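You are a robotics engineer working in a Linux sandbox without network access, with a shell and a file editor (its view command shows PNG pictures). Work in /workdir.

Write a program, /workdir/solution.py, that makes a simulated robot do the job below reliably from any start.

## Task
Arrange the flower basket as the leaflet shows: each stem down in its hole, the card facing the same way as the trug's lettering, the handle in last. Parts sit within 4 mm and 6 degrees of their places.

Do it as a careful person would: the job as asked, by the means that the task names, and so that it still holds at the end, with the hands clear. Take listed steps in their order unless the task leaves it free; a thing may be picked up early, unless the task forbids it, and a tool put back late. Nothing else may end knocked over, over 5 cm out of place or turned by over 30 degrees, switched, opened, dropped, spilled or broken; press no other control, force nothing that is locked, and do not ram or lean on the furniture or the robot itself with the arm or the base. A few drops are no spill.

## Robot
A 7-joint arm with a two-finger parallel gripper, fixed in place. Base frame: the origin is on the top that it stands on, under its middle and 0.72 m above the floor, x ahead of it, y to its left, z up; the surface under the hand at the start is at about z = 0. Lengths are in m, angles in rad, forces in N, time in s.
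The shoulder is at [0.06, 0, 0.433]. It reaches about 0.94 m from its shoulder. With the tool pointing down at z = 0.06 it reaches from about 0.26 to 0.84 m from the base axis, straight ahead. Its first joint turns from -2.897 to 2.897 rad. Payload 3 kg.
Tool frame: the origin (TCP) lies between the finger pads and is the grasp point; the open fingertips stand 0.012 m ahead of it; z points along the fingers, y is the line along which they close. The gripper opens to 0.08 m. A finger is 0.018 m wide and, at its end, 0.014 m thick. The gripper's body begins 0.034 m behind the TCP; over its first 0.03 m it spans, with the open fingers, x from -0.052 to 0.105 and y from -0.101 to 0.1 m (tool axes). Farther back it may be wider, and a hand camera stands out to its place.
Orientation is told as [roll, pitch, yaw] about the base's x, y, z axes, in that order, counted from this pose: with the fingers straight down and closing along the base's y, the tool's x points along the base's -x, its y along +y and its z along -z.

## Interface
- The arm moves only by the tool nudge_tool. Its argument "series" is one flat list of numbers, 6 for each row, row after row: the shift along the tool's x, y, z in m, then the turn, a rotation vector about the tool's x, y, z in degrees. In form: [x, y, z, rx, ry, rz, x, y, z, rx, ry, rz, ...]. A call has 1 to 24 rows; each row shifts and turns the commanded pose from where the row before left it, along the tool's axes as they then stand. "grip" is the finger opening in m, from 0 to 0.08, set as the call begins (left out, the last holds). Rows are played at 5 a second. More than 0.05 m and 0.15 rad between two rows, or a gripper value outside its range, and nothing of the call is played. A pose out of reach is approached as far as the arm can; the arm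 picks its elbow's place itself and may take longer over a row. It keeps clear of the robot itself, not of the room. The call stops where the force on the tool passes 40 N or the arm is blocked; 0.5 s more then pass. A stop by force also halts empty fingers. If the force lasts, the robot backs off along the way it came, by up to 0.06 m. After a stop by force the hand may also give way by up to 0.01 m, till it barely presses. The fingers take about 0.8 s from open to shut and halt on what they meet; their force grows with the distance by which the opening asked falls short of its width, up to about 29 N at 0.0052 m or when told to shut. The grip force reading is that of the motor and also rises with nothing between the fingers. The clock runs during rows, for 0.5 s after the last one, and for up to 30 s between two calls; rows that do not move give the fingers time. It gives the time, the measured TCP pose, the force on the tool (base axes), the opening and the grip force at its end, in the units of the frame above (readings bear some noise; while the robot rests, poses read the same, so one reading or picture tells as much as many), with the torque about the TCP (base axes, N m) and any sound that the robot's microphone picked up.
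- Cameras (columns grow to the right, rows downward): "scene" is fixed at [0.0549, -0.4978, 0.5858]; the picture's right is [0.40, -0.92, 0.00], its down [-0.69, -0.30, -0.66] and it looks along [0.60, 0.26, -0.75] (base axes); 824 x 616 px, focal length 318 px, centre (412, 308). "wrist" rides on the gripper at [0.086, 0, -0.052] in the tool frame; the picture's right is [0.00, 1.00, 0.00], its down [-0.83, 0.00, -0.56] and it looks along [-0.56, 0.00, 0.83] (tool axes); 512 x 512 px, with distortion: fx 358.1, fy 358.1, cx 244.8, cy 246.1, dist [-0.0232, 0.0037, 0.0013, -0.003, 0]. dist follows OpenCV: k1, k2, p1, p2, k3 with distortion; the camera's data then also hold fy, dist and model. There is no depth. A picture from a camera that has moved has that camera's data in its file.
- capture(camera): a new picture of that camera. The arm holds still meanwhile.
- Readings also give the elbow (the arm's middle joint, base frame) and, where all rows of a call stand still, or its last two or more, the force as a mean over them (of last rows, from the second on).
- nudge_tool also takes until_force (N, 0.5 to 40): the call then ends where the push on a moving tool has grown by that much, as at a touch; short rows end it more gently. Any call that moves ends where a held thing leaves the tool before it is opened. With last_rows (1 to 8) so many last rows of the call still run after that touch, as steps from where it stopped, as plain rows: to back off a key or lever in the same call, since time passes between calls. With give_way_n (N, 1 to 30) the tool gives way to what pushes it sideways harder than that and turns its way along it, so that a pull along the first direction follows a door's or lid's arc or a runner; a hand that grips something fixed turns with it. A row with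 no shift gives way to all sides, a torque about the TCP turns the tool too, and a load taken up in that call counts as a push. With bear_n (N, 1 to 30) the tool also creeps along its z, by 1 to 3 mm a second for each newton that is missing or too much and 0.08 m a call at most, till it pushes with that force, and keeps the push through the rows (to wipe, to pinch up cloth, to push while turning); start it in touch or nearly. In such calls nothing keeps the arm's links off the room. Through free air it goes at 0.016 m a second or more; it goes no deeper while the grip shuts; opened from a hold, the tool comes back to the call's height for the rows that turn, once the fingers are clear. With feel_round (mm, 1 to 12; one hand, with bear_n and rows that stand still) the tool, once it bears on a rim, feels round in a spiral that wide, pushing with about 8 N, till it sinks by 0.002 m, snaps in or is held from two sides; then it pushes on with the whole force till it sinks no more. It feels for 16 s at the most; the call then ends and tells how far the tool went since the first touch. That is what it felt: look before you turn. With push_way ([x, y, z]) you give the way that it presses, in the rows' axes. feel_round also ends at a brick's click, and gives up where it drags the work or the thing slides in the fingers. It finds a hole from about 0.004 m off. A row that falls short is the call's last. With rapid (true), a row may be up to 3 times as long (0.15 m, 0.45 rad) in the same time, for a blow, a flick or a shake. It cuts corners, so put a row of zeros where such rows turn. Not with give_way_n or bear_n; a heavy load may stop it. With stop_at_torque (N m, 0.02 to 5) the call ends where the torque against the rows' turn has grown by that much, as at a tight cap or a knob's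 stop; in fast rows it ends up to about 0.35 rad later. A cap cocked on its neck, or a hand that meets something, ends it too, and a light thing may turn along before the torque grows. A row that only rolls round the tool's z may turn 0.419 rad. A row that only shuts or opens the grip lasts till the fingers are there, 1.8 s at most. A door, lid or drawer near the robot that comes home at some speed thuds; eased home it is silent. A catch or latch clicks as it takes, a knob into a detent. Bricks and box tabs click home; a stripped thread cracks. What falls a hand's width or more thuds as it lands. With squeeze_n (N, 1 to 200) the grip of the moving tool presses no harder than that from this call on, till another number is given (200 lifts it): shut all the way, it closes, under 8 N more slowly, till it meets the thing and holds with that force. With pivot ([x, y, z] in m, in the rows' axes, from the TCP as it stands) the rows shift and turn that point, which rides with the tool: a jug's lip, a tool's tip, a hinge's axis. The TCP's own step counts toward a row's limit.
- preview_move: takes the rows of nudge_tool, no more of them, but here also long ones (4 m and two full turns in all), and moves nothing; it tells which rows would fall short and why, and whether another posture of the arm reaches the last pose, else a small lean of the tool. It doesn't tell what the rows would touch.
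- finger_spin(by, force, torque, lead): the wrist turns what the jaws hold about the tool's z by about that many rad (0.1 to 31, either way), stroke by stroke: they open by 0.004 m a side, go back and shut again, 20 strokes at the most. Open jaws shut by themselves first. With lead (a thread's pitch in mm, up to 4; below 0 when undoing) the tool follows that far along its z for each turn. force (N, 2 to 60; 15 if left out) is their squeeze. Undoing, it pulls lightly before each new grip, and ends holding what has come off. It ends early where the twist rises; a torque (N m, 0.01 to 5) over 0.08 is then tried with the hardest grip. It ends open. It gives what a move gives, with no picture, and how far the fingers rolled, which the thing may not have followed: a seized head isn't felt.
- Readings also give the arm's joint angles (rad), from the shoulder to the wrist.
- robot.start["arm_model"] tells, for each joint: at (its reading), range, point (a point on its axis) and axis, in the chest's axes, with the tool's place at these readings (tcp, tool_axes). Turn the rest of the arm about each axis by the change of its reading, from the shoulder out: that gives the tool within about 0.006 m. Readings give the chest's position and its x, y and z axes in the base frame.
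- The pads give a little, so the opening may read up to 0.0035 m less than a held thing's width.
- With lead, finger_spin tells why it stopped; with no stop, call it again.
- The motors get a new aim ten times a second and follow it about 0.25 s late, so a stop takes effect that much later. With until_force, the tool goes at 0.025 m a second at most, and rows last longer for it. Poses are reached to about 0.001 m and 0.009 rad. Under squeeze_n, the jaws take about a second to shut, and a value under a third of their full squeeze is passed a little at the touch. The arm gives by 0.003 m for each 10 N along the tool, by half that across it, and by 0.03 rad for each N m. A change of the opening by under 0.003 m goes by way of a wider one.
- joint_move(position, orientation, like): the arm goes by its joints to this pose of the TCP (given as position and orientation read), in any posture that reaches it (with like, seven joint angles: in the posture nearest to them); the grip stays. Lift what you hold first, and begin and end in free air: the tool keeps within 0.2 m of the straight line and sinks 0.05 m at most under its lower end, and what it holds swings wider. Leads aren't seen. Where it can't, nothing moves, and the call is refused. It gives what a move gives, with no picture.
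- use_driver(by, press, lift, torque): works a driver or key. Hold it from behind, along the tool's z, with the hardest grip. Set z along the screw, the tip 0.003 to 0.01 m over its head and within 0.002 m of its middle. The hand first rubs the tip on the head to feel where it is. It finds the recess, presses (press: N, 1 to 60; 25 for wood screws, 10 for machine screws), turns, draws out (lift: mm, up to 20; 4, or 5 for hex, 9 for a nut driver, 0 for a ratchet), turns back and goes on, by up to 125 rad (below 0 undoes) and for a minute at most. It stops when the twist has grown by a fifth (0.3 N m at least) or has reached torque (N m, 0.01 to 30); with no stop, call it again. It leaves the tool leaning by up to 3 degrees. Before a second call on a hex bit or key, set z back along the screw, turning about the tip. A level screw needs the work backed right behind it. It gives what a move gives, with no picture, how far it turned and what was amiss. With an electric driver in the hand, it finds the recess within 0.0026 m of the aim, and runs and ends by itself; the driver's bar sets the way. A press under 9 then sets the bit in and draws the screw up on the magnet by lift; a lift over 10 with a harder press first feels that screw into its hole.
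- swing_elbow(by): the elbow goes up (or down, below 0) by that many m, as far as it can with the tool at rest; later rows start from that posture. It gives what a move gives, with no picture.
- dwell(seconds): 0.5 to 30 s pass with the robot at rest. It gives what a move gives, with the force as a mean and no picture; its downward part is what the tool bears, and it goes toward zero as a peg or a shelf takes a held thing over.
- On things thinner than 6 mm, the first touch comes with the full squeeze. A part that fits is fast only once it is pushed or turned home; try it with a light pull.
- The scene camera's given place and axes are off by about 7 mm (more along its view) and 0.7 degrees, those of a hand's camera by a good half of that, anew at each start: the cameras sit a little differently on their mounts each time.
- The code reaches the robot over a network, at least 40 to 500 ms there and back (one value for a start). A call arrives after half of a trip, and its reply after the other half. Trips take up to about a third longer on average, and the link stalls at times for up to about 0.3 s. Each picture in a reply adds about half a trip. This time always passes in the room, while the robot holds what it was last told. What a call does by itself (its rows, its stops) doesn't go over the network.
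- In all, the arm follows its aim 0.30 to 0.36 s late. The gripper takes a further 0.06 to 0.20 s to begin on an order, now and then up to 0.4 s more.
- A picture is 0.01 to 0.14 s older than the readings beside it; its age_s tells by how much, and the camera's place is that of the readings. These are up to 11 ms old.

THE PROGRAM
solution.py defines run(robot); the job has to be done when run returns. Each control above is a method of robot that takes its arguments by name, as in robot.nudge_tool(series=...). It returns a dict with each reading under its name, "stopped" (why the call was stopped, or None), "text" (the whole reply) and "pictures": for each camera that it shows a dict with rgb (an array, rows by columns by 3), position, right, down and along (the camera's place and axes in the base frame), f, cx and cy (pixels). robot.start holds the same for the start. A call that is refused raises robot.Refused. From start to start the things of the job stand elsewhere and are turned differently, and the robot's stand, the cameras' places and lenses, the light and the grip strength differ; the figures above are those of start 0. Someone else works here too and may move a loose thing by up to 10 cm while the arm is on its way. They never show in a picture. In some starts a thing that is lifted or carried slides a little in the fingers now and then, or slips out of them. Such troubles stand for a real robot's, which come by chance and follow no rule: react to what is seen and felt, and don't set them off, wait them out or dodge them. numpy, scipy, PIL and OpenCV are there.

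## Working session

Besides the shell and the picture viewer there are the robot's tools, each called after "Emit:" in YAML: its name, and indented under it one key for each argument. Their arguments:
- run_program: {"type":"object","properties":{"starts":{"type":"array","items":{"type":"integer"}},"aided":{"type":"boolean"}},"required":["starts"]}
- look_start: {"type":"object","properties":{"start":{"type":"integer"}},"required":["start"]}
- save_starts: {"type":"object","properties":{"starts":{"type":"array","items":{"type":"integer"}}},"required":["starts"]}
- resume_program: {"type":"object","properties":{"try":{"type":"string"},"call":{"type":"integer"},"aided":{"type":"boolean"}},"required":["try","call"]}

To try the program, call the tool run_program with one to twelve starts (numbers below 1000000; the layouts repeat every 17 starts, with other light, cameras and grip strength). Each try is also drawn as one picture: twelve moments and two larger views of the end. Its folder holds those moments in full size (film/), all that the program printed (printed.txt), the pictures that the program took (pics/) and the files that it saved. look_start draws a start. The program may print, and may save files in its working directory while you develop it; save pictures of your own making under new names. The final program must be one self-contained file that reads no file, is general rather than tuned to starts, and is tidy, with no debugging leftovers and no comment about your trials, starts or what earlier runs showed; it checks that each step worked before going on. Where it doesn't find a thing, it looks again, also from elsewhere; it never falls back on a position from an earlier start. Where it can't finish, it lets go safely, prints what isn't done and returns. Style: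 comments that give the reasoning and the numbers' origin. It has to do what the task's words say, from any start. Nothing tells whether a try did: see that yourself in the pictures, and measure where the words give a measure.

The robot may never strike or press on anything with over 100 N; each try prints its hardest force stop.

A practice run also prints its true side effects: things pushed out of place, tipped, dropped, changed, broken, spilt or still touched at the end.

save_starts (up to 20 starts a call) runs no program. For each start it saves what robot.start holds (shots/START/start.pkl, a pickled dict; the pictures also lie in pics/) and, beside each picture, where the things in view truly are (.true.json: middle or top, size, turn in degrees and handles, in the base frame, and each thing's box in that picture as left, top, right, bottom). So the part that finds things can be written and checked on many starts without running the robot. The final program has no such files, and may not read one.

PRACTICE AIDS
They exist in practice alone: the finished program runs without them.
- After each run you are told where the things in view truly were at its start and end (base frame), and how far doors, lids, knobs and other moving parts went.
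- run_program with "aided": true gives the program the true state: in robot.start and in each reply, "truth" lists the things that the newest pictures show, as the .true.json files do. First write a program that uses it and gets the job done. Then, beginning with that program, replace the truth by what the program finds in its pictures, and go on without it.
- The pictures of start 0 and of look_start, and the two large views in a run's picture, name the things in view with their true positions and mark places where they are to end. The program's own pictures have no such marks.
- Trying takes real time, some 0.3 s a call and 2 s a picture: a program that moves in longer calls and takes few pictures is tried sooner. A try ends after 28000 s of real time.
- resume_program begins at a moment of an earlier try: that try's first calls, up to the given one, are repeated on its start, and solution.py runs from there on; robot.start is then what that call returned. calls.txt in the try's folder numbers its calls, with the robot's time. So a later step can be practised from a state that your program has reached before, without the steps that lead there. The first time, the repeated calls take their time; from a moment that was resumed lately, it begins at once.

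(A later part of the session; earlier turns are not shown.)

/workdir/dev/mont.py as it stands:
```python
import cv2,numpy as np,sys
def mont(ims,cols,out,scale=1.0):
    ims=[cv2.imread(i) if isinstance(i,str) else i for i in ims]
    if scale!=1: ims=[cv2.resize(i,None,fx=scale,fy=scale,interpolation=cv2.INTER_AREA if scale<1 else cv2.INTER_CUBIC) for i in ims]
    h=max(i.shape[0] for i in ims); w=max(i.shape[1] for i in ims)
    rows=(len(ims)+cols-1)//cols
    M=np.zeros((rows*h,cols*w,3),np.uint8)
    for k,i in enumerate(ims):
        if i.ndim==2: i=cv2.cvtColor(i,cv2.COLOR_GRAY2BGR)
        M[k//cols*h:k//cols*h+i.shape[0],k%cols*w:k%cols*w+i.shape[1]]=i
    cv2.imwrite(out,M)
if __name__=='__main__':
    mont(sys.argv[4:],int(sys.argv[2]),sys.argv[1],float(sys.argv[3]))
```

```bash
cd /workdir; cat parts/80_world*
```

```text
# ---------------------------------------------------------------------------------------------
# The world: finding the things, and keeping track of them.
# ---------------------------------------------------------------------------------------------

FLOWERS = (SUNFLOWER, DAISY, DAISY, RED_ROSE, RED_ROSE, PINK_ROSE, PINK_ROSE, LAVENDER, LAVENDER)
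PARTS = (BRICK, HANDLE, CARD, *FLOWERS)
CARRIERS = (TRUG, RACK, BOARD, BRICK)
HOMES = {HANDLE: (0, 0.07, BOARD_TOP), CARD: (0, 0.023, BOARD_TOP)}  # on the handle board
ARM_REACH = 1.0    # nothing farther from the base than this can be picked up
NEAR = 0.38        # a picture from within this shows a thing to about 1 mm


def note(*words):
    pass


def off_stand(places):
    return (norm(places) < ARM_REACH + 0.1) & (Obstacles([STAND]).point_gap(places) > 0)


class World:
    """What is known of the room and of the things in it, and the looking that finds it out."""

    def __init__(self, arm, eyes):
        self.arm, self.eyes = arm, eyes
        self.things, self.walls = [], Shape()
        self.held = None    # the thing in the hand, which is not among the others
        self.unseen = 0.27  # how high things not yet found may be: at first, the leaflet

    def all_of(self, *kinds):
        return [thing for thing in self.things if thing.kind in kinds]

    def one(self, kind):
        if not self.all_of(kind):
            raise Trouble(f"the {kind.name} was not found")
        return self.all_of(kind)[0]

    def home(self, kind):
        """The frame of the handle or the card in its blocks."""
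        return self.one(BOARD).frame @ pose(HOMES[kind])

    def obstacles(self, *without):
        return Obstacles([slab(0), self.walls] + self.screens(*without).shapes)

    def vacant(self, *without):
        """A test for places that are over the table and in no known thing."""
        things, walls = self.screens(*without), Obstacles([self.walls])
        anchors = np.array([thing.anchor for thing in self.things if thing not in without])
        # The room's walls are drawn inward to be safe, so a thing may seem to be a little in one.
        return lambda places: (norm(places) < ARM_REACH) & (things.point_gap(places) > 0.003) \
            & (walls.point_gap(places * (1, 1, 0)) > -0.03) & (norm(places[:, None] - anchors).min(1) > 0.016)

    # -- Looking -------------------------------------------------------------------------------

    def screens(self, *without):
        """What may stand between the camera and a thing."""
        return Obstacles([STAND] + [thing.shape() for thing in self.things if thing not in without])

    def look(self, target, directions, costs, distances):
        return self.eyes.look(target, directions, costs, distances, self.obstacles(), self.unseen)

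    def sweep(self, cells, views, distance):
        """Looks till the cells of GROUND have each been seen from so many directions."""
        spots = GROUND[::3, ::3][cells[::3, ::3]] + 0.015 * UP
        spots = spots[(norm(spots) < ARM_REACH) & (Obstacles([STAND]).point_gap(spots) > 0.02)]
        nearness = np.exp(-0.5 * (norm(spots[:, None] - spots) / (0.22 * distance)) ** 2)
        hopeless, directions = np.zeros(len(spots), bool), cone(0, 0.25, 0.5, 0.7)

        def lacking():
            count, first = np.zeros(len(spots)), np.zeros((len(spots), 3))
            for picture in self.eyes.pictures:
                way = picture.eye - spots
                new = picture.shows(picture.pixels(spots)) & (norm(way) < 1.45 * distance) \
                    & (unit(way)[:, 2] > 0.6) & ((unit(way) * first).sum(1) < 0.95)
                first[new & (count == 0)] = unit(way)[new & (count == 0)]
                count += new
            return np.maximum(views - count, 0) * ~hopeless, first

        lack, first = lacking()
        while (nearness @ lack).max(initial=0) > 5:
            best = (nearness @ lack * (lack > 0)).argmax()
            costs = 0.8 * (1 - directions[:, 2]) + 2 * (directions @ first[best] > 0.9)
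            costs += 3 * self.screens().hides(spots[best] + directions, spots[best][None])[:, 0]
            self.look(spots[best], directions, costs, distance * np.array([1, 1.15, 1.3]))
            before, (lack, first) = lack, lacking()
            note("sweep", spots[best], before.sum(), lack.sum())
            if nearness[best] @ lack > 0.7 * nearness[best] @ before:
                hopeless |= nearness[best] > 0.4
                lack[hopeless] = 0

    def near_views(self, thing, count=2):
        """Pictures of a thing from near and from different sides; it takes those that are lacking."""
        middle, screens, points = thing.middle, self.screens(thing), thing.points
        probes = carry(thing.frame, np.concatenate([inner for _, inner, _ in thing.kind.marks])[::2])

        def awkward(directions):
            own = directions @ thing.frame[:3, :3]
            return own ** 2 @ thing.kind.end_on + 0.5 * (thing.kind is CARD) * own[:, 1] + 0.8 * (1 - directions[:, 2]) \
                + 4 * screens.hides(middle + 0.3 * directions, probes).mean(1)

        def repeated(directions, pictures):
            """A stem's slant shows only in views from different sides of it."""
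            axis = thing.frame[:3, 2] * (thing.kind in FLOWERS)
            off_axis = np.eye(3) - 0.7 * np.outer(axis, axis)
            return sum((ramp(unit(directions @ off_axis) @ unit(off_axis @ (each.eye - middle)), 0.85, 0.12)
                        for each in pictures), 0)

        directions, views = cone(0, 0.3, 0.55, 0.8, 1.0), []
        costs = awkward(directions)
        for picture in showing(self.eyes.pictures, middle, NEAR):
            direction = unit(picture.eye - middle)
            if awkward(direction[None]) < costs.min() + 0.5 and repeated(direction, views) < 0.5 \
                    and picture.shows(picture.pixels(points)).mean() > 0.9:
                views.append(picture)
        for _ in range(count - len(views)):
            picture = self.look(middle, directions, costs + 3 * repeated(directions, views), (0.26, 0.31, 0.37))
            views += [picture] if picture else []
        return views

    # -- Finding -------------------------------------------------------------------------------

    def fit(self, thing, pictures, doubts, reaches, pivot=None):
        """Fits a thing's outline, by default about its anchor, knowing what boxes may hide it."""
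        boxes = Obstacles(Shape(other.shape().boxes) for other in self.things if other is not thing)
        pivot = pose(thing.kind.anchor[1]) if pivot is None else pivot
        return fit_outlines([Fit(thing, pictures, doubts, pivot, boxes)], reaches)[0]

    def stances(self, kind, frame):
        """How a thing that is roughly at a frame may stand or lie: each a frame and its doubts."""
        (x, y, z), yaw = carry(frame, kind.anchor[1]), yaw_of(frame)
        if kind in FLOWERS and abs(frame[2, 2]) < 0.45:
            head, floors = carry(frame, np.mean(kind.drum[:2]) * UP), (0, BOARD_TOP)
            frames = [lying(kind, head, np.arctan2(frame[1, 2], frame[0, 2]), floor, tip_floor)
                      for floor in floors for tip_floor in floors + (None,) * (kind in ROSES)]
            return [(each, (0.0004, 0.01, 0.01, 0.15, 0.005, 0.01)) for each in frames
                    if abs(carry(each, kind.anchor[1])[2] - z) < 0.006 and abs(each - frame)[2, 3] < 0.009]
        if frame[2, 2] < 0.7:
            return []
        if kind in HOMES:
            home = pose(self.home(kind)[:3, 3], spin(yaw * UP))
            near = norm(Thing(kind, home).anchor - (x, y, z)) < 0.02
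            return [(home, (0.0005, 0.0005, 0.0002, 0.03, 0.03, 0.2))] if near else []
        if kind in FLOWERS:
            return [(flat_pose(x, y, yaw, BOARD_TOP), (0.005, 0.005, 0.0002, 0.03, 0.03, 0.01))]
        return [(flat_pose(x, y, yaw, z), FLAT) for z in (0, BOARD_TOP, TRUG_FLOOR)]

    def settle(self, thing, views):
        """Sets a thing's frame to what fits some near pictures best: the frame that it has, or
        one that a search close by comes up with. Tells whether that fits well."""
        kind, before, vacant = thing.kind, thing.frame, self.vacant(thing)
        found = search(kind, views, lambda places: vacant(places) & (norm(places - thing.anchor) < 0.05))
        frames = [before] + [each.frame for _, each in found[:2]]
        frames = [frame if frame[:3, 0] @ before[:3, 0] > 0 else frame @ HALF_TURN for frame in frames]
        trials = []

        def attempt(frame, doubts, pivot, bonus):
            thing.frame = frame
            match = self.fit(thing, views, doubts, REACHES[2:] if kind.anchor[2] else REACHES, pivot)
            fit = score(kind, thing.frame, views)
            trials.append(((match.found - 0.3) * match.in_view + 0.2 * fit + bonus, match.found, fit, thing.frame))

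        for frame in frames:
            attempt(frame, LOOSE, None, 0)
        # Two pictures fix a height or a tilt less well than a hole or the table does, so a
        # stance wins a tie; and what is upright at its block can only be standing in it.
        for frame in before, max(trials, key=lambda trial: trial[0])[-1]:
            for stance in self.stances(kind, frame):
                attempt(*stance, np.eye(4), 0.3 if kind in HOMES else 0.08)
        _, found, fit, thing.frame = max(trials, key=lambda trial: trial[0])
        note("settle", thing, len(views), fit, found, np.round([t[0] for t in trials], 2))
        # Real things show over half of their outline; look-alikes in the prints under a third.
        return found > 0.45 and (fit > 0.25 or kind in HOMES and gap_between(thing.frame, self.home(kind))[0] < 0.003)

    def confirm(self, thing):
        """Looks at a thing from near, and sets its frame; tells whether it is there."""
        for _ in range(2):
            views, before = self.near_views(thing), Thing(thing.kind, thing.frame)
            good = len(views) > 1 and self.settle(thing, views)
            # The views were chosen for the first guess; if that was far off, choose again.
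            if not good or norm(before.anchor - thing.anchor) < 0.03 and before.frame[:3, 2] @ thing.frame[:3, 2] > 0.8:
                break
        return good and (thing.kind is not CARD or self.read(thing))

    def read(self, thing):
        """Settles which side of a thing its writing is on, looking at it squarely if need be."""
        directions, screens = cone(0, 0.3, 0.55, 0.8, 1.0, 1.15), self.screens(thing)
        for side in (1, -1):
            if tell_front(thing, self.eyes.pictures, screens):
                return True
            hidden = screens.hides(thing.anchor + directions, thing.anchor[None])[:, 0]
            self.look(thing.anchor, directions, 4 * (side * directions @ thing.frame[:3, 1] + hidden), (0.24, 0.3))
        return tell_front(thing, self.eyes.pictures, screens)

    def missing(self):
        """The kinds of the basket's parts whose places are not known, one for each part."""
        known = Counter(thing.kind for thing in self.things + [self.held] if thing)
        return list((Counter(PARTS) - known).elements())

    def find(self, kind):
        """Searches the pictures so far for the missing things of a kind."""
        guesses = [(1, Thing(kind, self.home(kind)))] if kind in HOMES else []
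        guesses += search(kind, self.eyes.pictures, self.vacant())
        note("guesses", kind.name, *[fit for fit, _ in guesses])
        for fit, guess in guesses[:5]:
            if kind in self.missing() and fit > 0.3 and self.vacant()(guess.anchor[None])[0] \
                    and self.confirm(guess) and self.vacant()(guess.anchor[None])[0]:
                self.things.append(guess)

    def around(self, points, margin):
        """The cells of GROUND within a margin of some points, and inside the room."""
        ground = GROUND + 0.015 * UP
        near = np.min([norm(ground[..., :2] - point[:2]) for point in points], 0) < margin
        return near & (Obstacles([self.walls]).point_gap(ground) > -0.02)

    # -- The first survey ----------------------------------------------------------------------

    def survey(self):
        self._find_room()
        self._calibrate()
        self._find_parts()

    def _find_room(self):
        """From high up and from over the things only, finds the big things and the walls."""
        hand = carry(self.arm.tool, lattice((-0.06, 0.11), (-0.104, 0.104), 0))
        inside = np.concatenate([hand, 0.25 * heading(np.arange(12) * np.pi / 6)])
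        ground = np.zeros(GROUND.shape[:2], bool)
        # The arm hides part of the table from the scene camera, so that looks again each round.
        for turn, margin in enumerate((3, 12, 24, 40)):
            scene = self.eyes.overview()
            ground |= coloured_ground(scene)
            self.walls = fence(np.concatenate([GROUND[ground], inside]))
            self.sweep(cv2.dilate(ground.astype(np.uint8), disc(margin)) > 0, 1, 0.48)
            if turn and self._place_big_things():
                corners = np.concatenate([thing.points for thing in self.things])
                self.walls = room(self.one(LEAFLET).frame, corners, self.eyes.pictures + [scene])
                return
        raise Trouble("the trug, the boards and the leaflet were not all found")

    def _big_things(self, find, count, level):
        """The best few things that a search finds. If too few of them score over a level, it first
        looks at those parts of the likeliest ones that no picture shows."""
        pictures, found, directions = self.eyes.pictures, find(), cone(0, 0.25, 0.5, 0.7)
        if sum(fit > level for fit, _ in found) < count:
            for fit, thing in found[:count + 1]:
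                marks = carry(thing.frame, np.concatenate([points for _, *both in thing.kind.marks for points in both]))
                unseen = marks[~np.any([each.shows(each.pixels(marks)) for each in pictures], 0)]
                if fit > 0.2 and len(unseen) > 1:
                    self.look(unseen.mean(0), directions, 0.8 * (1 - directions[:, 2]), (0.48, 0.55, 0.62))
            found = find()
        things = [thing for fit, thing in found[:count] if fit > level]
        for thing in things:
            self.fit(thing, showing(pictures, thing.anchor)[:5], FLAT, (0.015, 0.008, 0.004))
        note("big", *things, *[fit for fit, _ in found])
        return things

    def _place_big_things(self):
        """Tells whether the trug, both boards and the leaflet are all found. Seen whole, each
        scores over 0.75; a blue tray next door scores up to 0.65 as a trug."""
        pictures, self.things = self.eyes.pictures, []
        self.things += self._big_things(lambda: search(TRUG, pictures, off_stand), 1, 0.72)
        boards = self._big_things(lambda: search(RACK, pictures, off_stand), 2, 0.6)
        self.things += [board for board in boards if tell_board(board, pictures) > 0.15]
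        if not all(self.all_of(kind) for kind in (TRUG, RACK, BOARD)):
            return False
        others = np.array([thing.middle for thing in self.things] + [np.zeros(3)])
        self.things += self._big_things(lambda: search_leaflet(pictures, others), 1, 0.5)
        return bool(self.all_of(LEAFLET))

    def _calibrate(self):
        """The trug's sharp edges, seen from all round, show how the camera sits on the hand."""
        trug = self.one(TRUG)
        # Till they are seen, the handle and the card are taken to stand in their blocks, where
        # they are most in the way. Of the rest, a lavender in the rack is highest.
        self.things += [Thing(kind, self.home(kind)) for kind in HOMES]
        self.unseen, directions = 0.16, cone(0, 0.25, 0.5, 0.75, 0.95)
        hidden = self.screens(trug).hides(trug.anchor + directions, trug.points).mean(1)
        for wish in unit([(0, -1, 1), (0, 0, 1), (0, 1, 1), (1, 0, 1.5), (-1, 0, 1.5)]):
            costs = 6 * (1 - directions @ trug.frame[:3, :3] @ wish) + 3 * hidden
            self.look(trug.anchor, directions, costs, (0.28, 0.34))
        match, = fit_outlines([Fit(trug, showing(self.eyes.pictures, trug.anchor), FLAT)], REACHES, self.eyes.wrist)
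        note("calibrated", trug, match.found, self.eyes.wrist.error[:3, 3], turn_of(self.eyes.wrist.error[:3, :3]))
        if match.found < 0.4 or not self.read(trug):
            raise Trouble("the trug and its lettering could not be made out")

    def _find_parts(self):
        """From afar a board may be 2 cm off, so each is found again once it has been seen from near."""
        rack, board = self.one(RACK), self.one(BOARD)
        for each in rack, board:
            self.follow(each)
        for thing in self.all_of(*HOMES):
            self.near_views(thing)
        self.follow(board)
        for thing in self.all_of(*HOMES):
            if not self.confirm(thing):
                self.things.remove(thing)
        middles = np.vstack([points for thing in self.all_of(TRUG, RACK) for points in (thing.points, thing.middle)])
        self.sweep(self.around(middles, 0.13), 2, 0.36)
        self.follow(rack)
        self._find_missing(middles, (0.13, 0.25, 0.45))

    def _find_missing(self, points, margins):
        """Searches ever farther round some points till all the basket's parts are known."""
        for margin in margins:
            if not self.missing():
                break
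            self.sweep(self.around(points, margin), 2, 0.36)
            for kind in dict.fromkeys(self.missing()):
                self.find(kind)
        self.unseen = 0.08

    # -- Keeping track -------------------------------------------------------------------------

    def riders(self, base):
        """The things that stand or lie on another."""
        half, back = base.kind.shape.boxes[0][1], inverse(base.frame)
        places = [(thing, carry(back, thing.frame[:3, 3])) for thing in self.things]
        return [thing for thing, at in places if at[2] > 0.005 and (np.abs(at[:2]) < half[:2]).all()]

    def move(self, thing, frame):
        change = frame @ inverse(thing.frame)
        for each in [thing] + (self.riders(thing) if thing.kind in CARRIERS else []):
            each.frame = change @ each.frame

    def in_trug(self, thing):
        x, y, z = carry(inverse(self.one(TRUG).frame), thing.frame[:3, 3])
        return thing.upright and abs(x) < 0.1 and abs(y) < 0.03 and 0.005 < z < 0.06

    def present(self, thing, pictures):
        """Whether a thing's colour is at its place, as far as some pictures show that."""
        points, screens = carry(thing.frame, thing.kind.marks[0][1]), self.screens(thing)
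        fits = []
        for picture in pictures:
            pixels = picture.pixels(points)
            pixels = pixels[picture.shows(pixels) & ~screens.hides(picture.eye[None], points)[0]]
            fits += list(sum(picture.sample(picture.mask(colour), pixels) for colour in thing.kind.anchor[0]))
        note("present", thing, len(fits), len(points), np.mean(fits or [0]))
        # A daisy's petals, the most open of all, cover about half of their ring.
        return len(fits) < len(points) / 2 or np.mean(fits) > 0.2

    def stays(self, thing, pictures):
        """Whether some pictures show a thing at its place, or too little to say otherwise. Its
        frame takes up a small change."""
        if thing.kind in FLOWERS and self.in_trug(thing):
            return self.present(thing, pictures)  # its green stem does not show against the brick
        if thing.kind in CARRIERS:
            doubts, pivot = (0.001, 0.001, 1e-5, 1e-5, 1e-5, 0.015), np.eye(4)
        elif thing.upright:  # in a hole it can only lean and turn
            doubts, pivot = (0.0005, 0.0005, 0.0005, 0.02, 0.02, 0.05), np.eye(4)
        else:
            doubts = (0.002, 0.002, 0.0005, 0.01, 0.01, 0.04)
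            pivot = inverse(thing.frame) @ pose(thing.anchor)
        seen = Thing(thing.kind, thing.frame)
        match, = fit_outlines([Fit(seen, pictures, doubts, pivot, self.screens(thing))], REACHES[2:])
        change = norm(seen.points - thing.points).max()
        note("stays", thing, seen, len(pictures), *match, change)
        if match.found > 0.4 and change < 0.008:
            self.move(thing, seen.frame)
        # Among flowers the card's outline is hard to follow, and it has little room to move.
        if thing.kind is CARD and self.in_trug(thing) and any(map(self.in_trug, self.all_of(*FLOWERS))):
            return match.found > 0.17 or match.in_view < 0.15 or self.present(thing, pictures)
        # Where a thing has gone, up to 12 % of its outline finds an edge by chance; of the card's a third.
        return match.found > (0.35 if thing.kind is CARD else 0.17) and change < 0.008 or match.in_view < 0.15

    def follow(self, thing):
        """Finds a trug or a board anew near its place, and takes along what is on it."""
        found = search(thing.kind, self.eyes.pictures, lambda at: (norm(at - thing.anchor) < 0.16) & off_stand(at))
        guesses = [Thing(thing.kind, thing.frame)] + [guess for _, guess in found[:2]]
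        views = showing(self.eyes.pictures, thing.anchor)[:6]
        fits = [fit_outlines([Fit(guess, views, FLAT)], REACHES)[0].found for guess in guesses]
        frame = guesses[np.argmax(fits)].frame
        note("follow", thing, *guesses, *fits)
        self.move(thing, frame if frame[:3, 0] @ thing.frame[:3, 0] > 0 else frame @ HALF_TURN)

    def review(self, place):
        """Looks afresh round a place where something was amiss, and finds what has moved or fallen."""
        self.eyes.pictures.clear()
        self.unseen = 0.22  # the handle's height
        self.sweep(self.around(place[None], 0.16), 2, 0.38)
        for thing in sorted(self.things, key=lambda each: CARRIERS.index(each.kind) if each.kind in CARRIERS else 9):
            views = showing(self.eyes.pictures, thing.anchor, 0.55)[:4]
            if thing.kind is not LEAFLET and norm((thing.middle - place)[:2]) < 0.25 and len(views) > 1 \
                    and not self.stays(thing, views) \
                    and not (self.in_trug(thing) and self.stays(thing, self.near_views(thing))):
                if thing.kind in PARTS:
                    self.things.remove(thing)
                else:
                    self.follow(thing)
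        self.unseen = 0.22 if HANDLE in self.missing() else 0.16
        self._find_missing(place[None], (0.16, 0.3, 0.5))
```

```bash
cd /workdir; cat parts/72_search*; ls runs/025_start74 runs/025_start74/pics | head -40; cat dev/lib.py | head -120
```

```text
# ---------------------------------------------------------------------------------------------
# Searching pictures for a kind of thing.
# ---------------------------------------------------------------------------------------------


def evidence(pictures, colour, points):
    """How well points fit a colour, over the pictures that show them; near ones count more."""
    total, count = np.zeros(points.shape[:-1]), np.zeros(points.shape[:-1])
    for picture in pictures:
        pixels = picture.pixels(points)
        weight = picture.sample(picture.clear, pixels) * np.minimum(picture.scale(points) / 700, 2)
        total += weight * picture.sample(picture.mask(colour), pixels)
        count += weight
    # What one picture alone shows is less sure than what several agree on.
    return (total + 0.05) / (count + 0.25)


def score(kind, frames, pictures):
    """Near 1 for a pose that fits the pictures well; near 0 if any of the marks does not."""
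    total = 1.0
    for colour, inner, outer in kind.marks:
        fit = evidence(pictures, colour, carry(frames, np.concatenate([inner, outer])))
        spilt = fit[..., len(inner):].sum(-1) / max(len(outer), 1)
        total *= np.maximum(fit[..., :len(inner)].mean(-1) - spilt, 0) + 0.02
    return total ** (1 / len(kind.marks))


def showing(pictures, point, within=0.9):
    """The pictures that have a point in view, nearest first."""
    near = [each for each in pictures if each.shows(each.pixels(point)) and norm(each.eye - point) < within]
    return sorted(near, key=lambda each: norm(each.eye - point))


def climb(kind, frame, pictures):
    """The best pose near a frame and its score, by random trials in ever smaller steps."""
    chance, anchor = np.random.default_rng(0), pose(kind.anchor[1])
    steps = (0.003,) * 3 + (0.06,) * 3 if kind.anchor[2] else (0.006, 0.006, 0, 0, 0, 0.04)
    for size in (1, 1, 0.7, 0.5, 0.35, 0.25):
        trials = chance.normal(size=(120, 6)) * steps * size
        trials[0] = 0
        frames = frame @ anchor @ pose(trials[:, :3], spin(trials[:, 3:])) @ inverse(anchor)
        scores = score(kind, frames, pictures)
        frame = frames[scores.argmax()]
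    return scores.max(), frame


def blob_seeds(kind, pictures, possible):
    """Places where several pictures agree on a patch of the anchor's colour and size."""
    colours, anchor, radius = kind.anchor
    heights, found = np.arange(0.005, anchor[2] + 0.06, 0.005), [np.zeros((0, 3))]
    for picture, colour in itertools.product(pictures, colours):
        patches = cv2.morphologyEx(picture.mask(colour) & picture.clear, cv2.MORPH_CLOSE, disc(2))
        _, _, stats, middles = cv2.connectedComponentsWithStats((patches > 127).astype(np.uint8))
        for area, ray in zip(stats[1:, 4], picture.rays(middles[1:])):
            if ray[2] < -0.3 and area > 12:
                places = picture.eye + ray * ((heights - picture.eye[2]) / ray[2])[:, None]
                size = area / (np.pi * (radius * picture.scale(places)) ** 2)
                found.append(places[(size > 0.04) & (size < 5)])
    places = np.concatenate(found)
    places = places[possible(places)]
    probes = places[:, None] + np.concatenate([0.3 * radius * cone(1.5, count=4), 2.2 * radius * cone(1.5, count=8)])
    fit = sum(evidence(pictures, colour, probes) for colour in colours)
    # Something of the same colour may lie close by on one side.
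    return best_apart(places, fit[:, :4].mean(1) - np.sort(fit[:, 4:])[:, :6].mean(1), 0.2, 0.022, 14)


def best_apart(places, scores, level, apart, most):
    """The best-scoring places, no two of them nearer than apart."""
    chosen, scores = [], scores.copy()
    while len(chosen) < most and scores.max(initial=0) > level:
        chosen.append(places[scores.argmax()])
        scores[norm(places - chosen[-1]) < apart] = 0
    return chosen


def search(kind, pictures, possible):
    """Things of a kind that the pictures show, each with its score, best first."""
    colours, anchor, radius = kind.anchor
    if radius:
        groups = [seed[None] for seed in blob_seeds(kind, pictures, possible)]
    else:
        # A big thing stands flat: try it on every second cell that has its colour on it or next to it.
        places = GROUND + anchor[2] * UP
        coloured = ndimage.binary_dilation(sum(evidence(pictures, colour, places) for colour in colours) > 0.5)
        places = places[::2, ::2][coloured[::2, ::2]]
        places = places[possible(places)]
        if not len(places):
            return []
        rough = replace(kind, marks=[(colour, inner[::2], outer[::2]) for colour, inner, outer in kind.marks])
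        scores = np.max([score(rough, pose(places - turn @ anchor, turn), pictures)
                         for turn in kind.turns[::2]], 0)
        groups = [places[norm(places - seed) < 0.03] for seed in best_apart(places, scores, 0.2, 0.06, 5)]
    found = []
    for places in groups:
        near = showing(pictures, places[0])[:6]
        frames = pose(places[:, None] - kind.turns @ anchor, kind.turns).reshape(-1, 4, 4)
        frames = frames[frames[:, 2, 3] > -0.006]
        if near and len(frames):
            fit, frame = climb(kind, frames[score(kind, frames, near).argmax()], near)
            found.append((fit, Thing(kind, frame)))
    chosen = []
    for fit, thing in sorted(found, key=lambda each: -each[0]):
        if all(norm(thing.anchor - other.anchor) > 1.5 * (radius or 0.08) for _, other in chosen):
            chosen.append((fit, thing))
    return chosen


def search_leaflet(pictures, others):
    """The leaflet's likeliest pose and its score. It has the other things just in front of it, the
    first of them within 0.5 m. Only its margin is blank, so it takes every cell to find it."""
    near = GROUND[norm(GROUND - others[0]) < 0.5]
    places = near[evidence(pictures, "pale", near + 0.01 * UP) > 0.3]
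    frames = pose(places[:, None], LEAFLET.turns).reshape(-1, 4, 4)
    frames = frames[(carry(inverse(frames), others)[..., 1] < 0).all(1)]
    if not len(frames):
        return []
    fit, frame = climb(LEAFLET, frames[score(LEAFLET, frames, pictures).argmax()], pictures)
    return [(fit, Thing(LEAFLET, frame))]


def tell_board(board, pictures):
    """Settles which board it is and which way round: rails and blocks are of a redder wood."""
    grid = lattice(np.linspace(-0.13, 0.13, 27), np.linspace(-0.09, 0.09, 37), 0.032)
    red, count = np.zeros(len(grid)), np.full(len(grid), 1e-6)
    for picture in showing(pictures, board.frame[:3, 3], 0.65):
        pixels = picture.pixels(carry(board.frame, grid))
        r, g, b = picture.sample(picture.balanced(), pixels).T
        weight = picture.shows(pixels) * picture.sample(picture.mask("wood"), pixels)
        red += weight * np.clip((r - g) / np.maximum(r - b, 1e-3), 0, 1)
        count += weight
    seen = count > 0.5
    red = red[seen] / count[seen] - np.mean(red[seen] / count[seen])
    fits = []
    for kind, turn in itertools.product((RACK, BOARD), (np.eye(4), HALF_TURN)):
        raised = Obstacles([Thing(kind, turn).shape()]).point_gap(grid[seen]) < 0
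        fits.append((unit(red) @ unit(raised - raised.mean()), kind, board.frame @ turn))
    fit, board.kind, board.frame = max(fits, key=lambda each: each[0])
    return fit


def inked(kind, colours):
    """How surely the colours along a kind's line of writing (steps x rows x 3) show it: -0.5 to 1."""
    if kind is CARD:
        # Its print is more purple than its paper by 10 % or more; its back is even within 3 %.
        paper, ink = np.percentile(np.log(colours + 0.02) @ (0.5, -1, 0.5), (40, 92))
        return np.clip((ink - paper - 0.06) / 0.04, -0.5, 1)
    # From step to step along the trug's letters the red changes by 7 % or more, on its back by
    # under 3 %. Glare washes the red out last; where it has, a side that looks blank tells nothing.
    red = colours[..., 0]
    change = np.median(np.abs(np.diff(np.log(red + 0.1), axis=0)).max(1))
    return np.clip((change - 0.045) / 0.03, -0.5 * (np.median(red) < 0.85), 1)


def tell_front(thing, pictures, screens):
    """Turns a thing's frame so that its writing is on the -y side, if the pictures settle that;
    tells whether they do. It takes 550 pixels to the metre to show the writing."""
    votes = 0
    for sign, frame in ((1, thing.frame), (-1, thing.frame @ HALF_TURN)):
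        points = carry(frame, thing.kind.writing)
        for picture in pictures:
            pixels = picture.pixels(points)
            facing = -frame[:3, 1] @ unit(picture.eye - points[0]) * picture.scale(points[0])
            if facing > 550 and picture.shows(pixels).all() and screens.hides(picture.eye[None], points).mean() < 0.1:
                colours = picture.sample(cv2.GaussianBlur(picture.rgb, (0, 0), 0.7), pixels)
                votes += sign * inked(thing.kind, colours.reshape(-1, 5, 3))
    note("front", thing, votes)
    if votes < -0.4:
        thing.frame = thing.frame @ HALF_TURN
    return abs(votes) > 0.4
runs/025_start74:
calls.txt
end.pkl
film
film.png
log.txt
pics
printed.txt
solution.py

runs/025_start74/pics:
000_scene.json
000_scene.png
000_wrist.json
000_wrist.png
001_scene.json
001_scene.png
004_wrist.json
004_wrist.png
007_wrist.json
007_wrist.png
008_scene.json
008_scene.png
010_wrist.json
010_wrist.png
011_scene.json
011_scene.png
013_wrist.json
013_wrist.png
016_wrist.json
016_wrist.png
019_wrist.json
019_wrist.png
022_wrist.json
022_wrist.png
023_scene.json
023_scene.png
026_wrist.json
026_wrist.png
031_wrist.json
import glob,pickle,json,sys,os,time
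sys.path.insert(0,'/workdir/dev')
from mont import mont
for f in sorted(glob.glob('/workdir/parts/*.py')): exec(compile(open(f).read(),f,'exec'))
np.set_printoptions(suppress=True,linewidth=200,precision=4)
def blank_fingers(picture, tool, width):
    for middle, half, _ in zip(*hand_boxes(width, body=False)): picture.blank(carry(tool, corners(middle - half, middle + half)))
def start_of(i): return pickle.load(open(f'/workdir/shots/{i}/start.pkl','rb'))
DATA={int(d.split('start')[1].split('/')[0]):d for d in sorted(glob.glob('/workdir/runs/00[89]_start*/data.pkl'))}
def load(i):
    S=pickle.load(open(DATA[i],'rb')); w=Camera(); pics=[]; T=[]
    for s in S:
        s['data']['rgb']=cv2.imdecode(s['data']['rgb'],1)
        if s['cam']=='wrist':
            p=Picture(s['data'],w); p.tool=s['tool']; p.width=s['width']; p.tag=s['tag']; p.joints=s['joints']; blank_fingers(p,p.tool,p.width); pics.append(p)
        for t in s['truth']:
            if not any(t['name']==u['name'] and norm(np.subtract(t['centre'],u['centre']))<0.004 for u in T): T.append(t)
    return pics,T
def tframe(T,name):
    t=[t for t in T if name in t['name']][0]; return flat_pose(*t['centre'][:2],np.radians(t['yaw']),t['foot_top_z'][0])
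def bgr(p): return np.ascontiguousarray(p.rgb[...,::-1])
def crop(im,c,r,z=1):
    M=np.array([[z,0,r*z-c[0]*z],[0,z,r*z-c[1]*z]],float); return cv2.warpAffine(im,M,(int(2*r*z),int(2*r*z)),flags=cv2.INTER_CUBIC)
def cload(i):
    pics,T=load(i); pics[0].camera.error=pickle.load(open('/workdir/dev/cal.pkl','rb'))[i]; return pics,T
def rect(p,frame,u,v,xr,yr,res,grid=0.01,gain=1.0):
    """plane through frame's origin spanned by local axes u,v"""
    X,Y=np.meshgrid(np.arange(xr[0],xr[1],res),np.arange(yr[1],yr[0],-res))
    P=carry(frame,X[...,None]*np.array(u,float)+Y[...,None]*np.array(v,float))
    im=cv2.remap(bgr(p),p.pixels(P).astype(np.float32),None,cv2.INTER_CUBIC)
    im=np.clip(im*gain,0,255).astype(np.uint8)
    if grid:
        for x in np.arange(np.ceil(xr[0]/grid),xr[1]/grid):
            c=int(round((x*grid-xr[0])/res)); cv2.line(im,(c,0),(c,5),(0,255,255))
            if x%2==0: cv2.putText(im,'%d'%round(x*grid*1000),(c-10,15),0,0.3,(0,255,255))
            for y in np.arange(np.ceil(yr[0]/grid),yr[1]/grid):
                r=int(round((yr[1]-y*grid)/res)); im[min(r,im.shape[0]-1),min(c,im.shape[1]-1)]=(0,255,255)
        for y in np.arange(np.ceil(yr[0]/grid),yr[1]/grid):
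            r=int(round((yr[1]-y*grid)/res)); cv2.line(im,(0,r),(5,r),(0,255,255))
            if y%2==0: cv2.putText(im,'%d'%round(y*grid*1000),(6,r+3),0,0.3,(0,255,255))
    return im
KN={'trug':TRUG,'brick':BRICK,'flower board':RACK,'handle board':BOARD,'leaflet':LEAFLET,'cane':HANDLE,'card':CARD,'red':RED_ROSE,'pink':PINK_ROSE,'daisy':DAISY,'sunfl':SUNFLOWER,'laven':LAVENDER}
MID={'trug':(0,0,.025),'brick':(0,0,.029),'flower board':(0,0,.017),'handle board':(0,0,.018),'leaflet':(0,.0965,.133),'cane':(0,0,.101),'card':(0,0,.037),'red':(0,0,.036),'pink':(0,0,.036),'daisy':(0,0,.054),'sunfl':(0,0,.071),'laven':(0,0,.0725)}
def terr(T,n,th):
    c=carry(th.frame,MID[n]); L=[t for t in T if n in t['name'] or ('board' in n and 'board' in t['name'])]
    if not L: return None,None
    t=min(L,key=lambda t:norm(c-t['centre'])); return c-t['centre'],t
PAL={'blue':(255,100,0),'green':(0,200,0),'wood':(40,90,140),'yellow':(0,255,255),'purple':(255,0,160),'pink':(200,150,255),'red':(0,0,255),'pale':(255,255,255)}
def maskim(p):
    im=np.zeros(p.rgb.shape,np.float32)
    for k,c in PAL.items():
        m=p.mask(k)[...,None]/255.; im=im*(1-m)+m*np.array(c)
    return (im*(p.clear[...,None]>0)).astype(np.uint8)
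def draw(im,p,th,col=(0,255,255)):
    pts,_,_=outline(th.kind.parts,th.frame,p)
    for x,y in p.pixels(pts):
        if 0<=x<im.shape[1]-1 and 0<=y<im.shape[0]-1: im[int(round(y)),int(round(x))]=col
    return im
KINDS={k.name:k for k in KN.values()}
def rload(d,name='world.pkl'):
    d=d if '/' in d else '/workdir/runs/'+d
    W=pickle.load(open(d+'/'+name,'rb')); cam=Camera(); cam.error=W['error']; cam.balance=W['balance']; pics=[]
    files=sorted(glob.glob(d+'/pics/*_wrist.png'),key=lambda f:int(os.path.basename(f).split('_')[0]))
    for m,f in zip(W['pics'],files[1:]):
        j=json.load(open(f[:-3]+'json')); j['rgb']=cv2.imread(f)[...,::-1]
        p=Picture(j,cam); p.__dict__.update(m); blank_fingers(p,p.tool,p.width); pics.append(p)
    W['things']=[Thing(KINDS[n],f) for n,f in W['things']]
    return pics,W
def zoom(p,th,size=250,margin=1.25,mask=False,gain=1.0,col=(0,255,255),pts=None):
    px=p.pixels(th.points if pts is None else pts); c=(px.min(0)+px.max(0))/2; r=min(max((px.max(0)-px.min(0)).max()/2*margin,15),300); z=size/2/r
    M=np.array([[z,0,size/2-c[0]*z],[0,z,size/2-c[1]*z]]); im=cv2.warpAffine(maskim(p) if mask else np.clip(bgr(p)*gain,0,255).astype(np.uint8),M,(size,size),flags=cv2.INTER_CUBIC)
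    q=p.pixels(outline(th.kind.parts,th.frame,p)[0])@M[:,:2].T+M[:,2]
    for x,y in q: cv2.circle(im,(int(round(x)),int(round(y))),0,col,-1)
    cv2.putText(im,str(getattr(p,'call','')),(2,12),0,0.4,(255,255,255))
    return im
class FakeEyes: pass
def rworld(run,name='world.pkl'):
    pics,W=rload(run,name); st=start_of(int(run.split('start')[1])%17)
    class R: start=st
    arm=Arm(R); arm.joints=W['joints']; arm.tool=arm.aim=arm.chain.forward(arm.joints[None])[0]
    e=FakeEyes(); e.pictures=pics; w=World(arm,e); w.things=W['things']; w.walls=Shape(*W['walls']); w.truth=W['truth']; w.unseen=0.08
    return w
def wpics(run,name='end.pkl'):
    """pictures by call number"""
    d='/workdir/runs/'+run; W=pickle.load(open(d+'/'+name,'rb')); cam=Camera(); cam.error=W['error']; cam.balance=W['balance']; out={}
    files=sorted(glob.glob(d+'/pics/*_wrist.png'),key=lambda f:int(os.path.basename(f).split('_')[0]))[1:]
    js=[json.load(open(f[:-3]+'json')) for f in files]; i=0
    for m in W['pics']:
        eye=carry(m['tool'],(0.086,0,-0.052))
        while i<len(files) and norm(eye-js[i]['position'])>0.004: i+=1
        if i==len(files): break
        j=dict(js[i]); j['rgb']=cv2.imread(files[i])[...,::-1]; i+=1
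        p=Picture(j,cam); p.__dict__.update(m); blank_fingers(p,p.tool,p.width); out[m['call']]=p
    W['things']=[Thing(KINDS[n],f) for n,f in W['things']]
    return out,W
def held_thing(p,kind):
    src=np.concatenate([q.points for q in kind.parts]); dst=carry(p.tool,np.concatenate(p.held))
    R,_=Rotation.align_vectors(dst-dst.mean(0),src-src.mean(0)); R=R.as_matrix(); return Thing(kind,pose(dst.mean(0)-R@src.mean(0),R))
def topmap(things,c,r=0.3,size=500,walls=None,extra=()):
    im=np.full((size,size,3),60,np.uint8); s=size/2/r
    P=lambda p:(np.column_stack([size/2-(p[:,1]-c[1])*s,size/2-(p[:,0]-c[0])*s])).round().astype(np.int32)
    COL={'trug':(200,120,40),'brick':(40,160,40),'red rose':(0,0,255),'pink rose':(200,150,255),'daisy':(255,255,255),'sunflower':(0,230,255),'lavender':(255,60,170),'handle':(60,140,200),'card':(220,220,220),'leaflet':(180,180,180)}
    items=[(STAND,(110,110,110))]+([(walls,(30,30,90))] if walls else [])+[(t.shape(),COL.get(t.kind.name,(70,110,150))) for t in sorted(things,key=lambda t:t.kind not in CARRIERS)]+[(e,(0,255,0)) for e in extra]
    for sh,col in items:
        for f,h in sh.boxes:
            H=cv2.convexHull(P(carry(f,corners(-h,h))))
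            if col!=(0,255,0): cv2.fillConvexPoly(im,H,col)
            cv2.polylines(im,[H],True,(0,0,0) if col!=(0,255,0) else col,1)
        for b,p in zip(sh.balls,P(sh.balls[:,:3])): cv2.circle(im,tuple(map(int,p)),max(int(b[3]*s),1),col,-1)
    return im
def handshape(tool,opening):
    m,h,_=hand_boxes(opening); return Shape(list(zip(tool@pose(m),h)))
```

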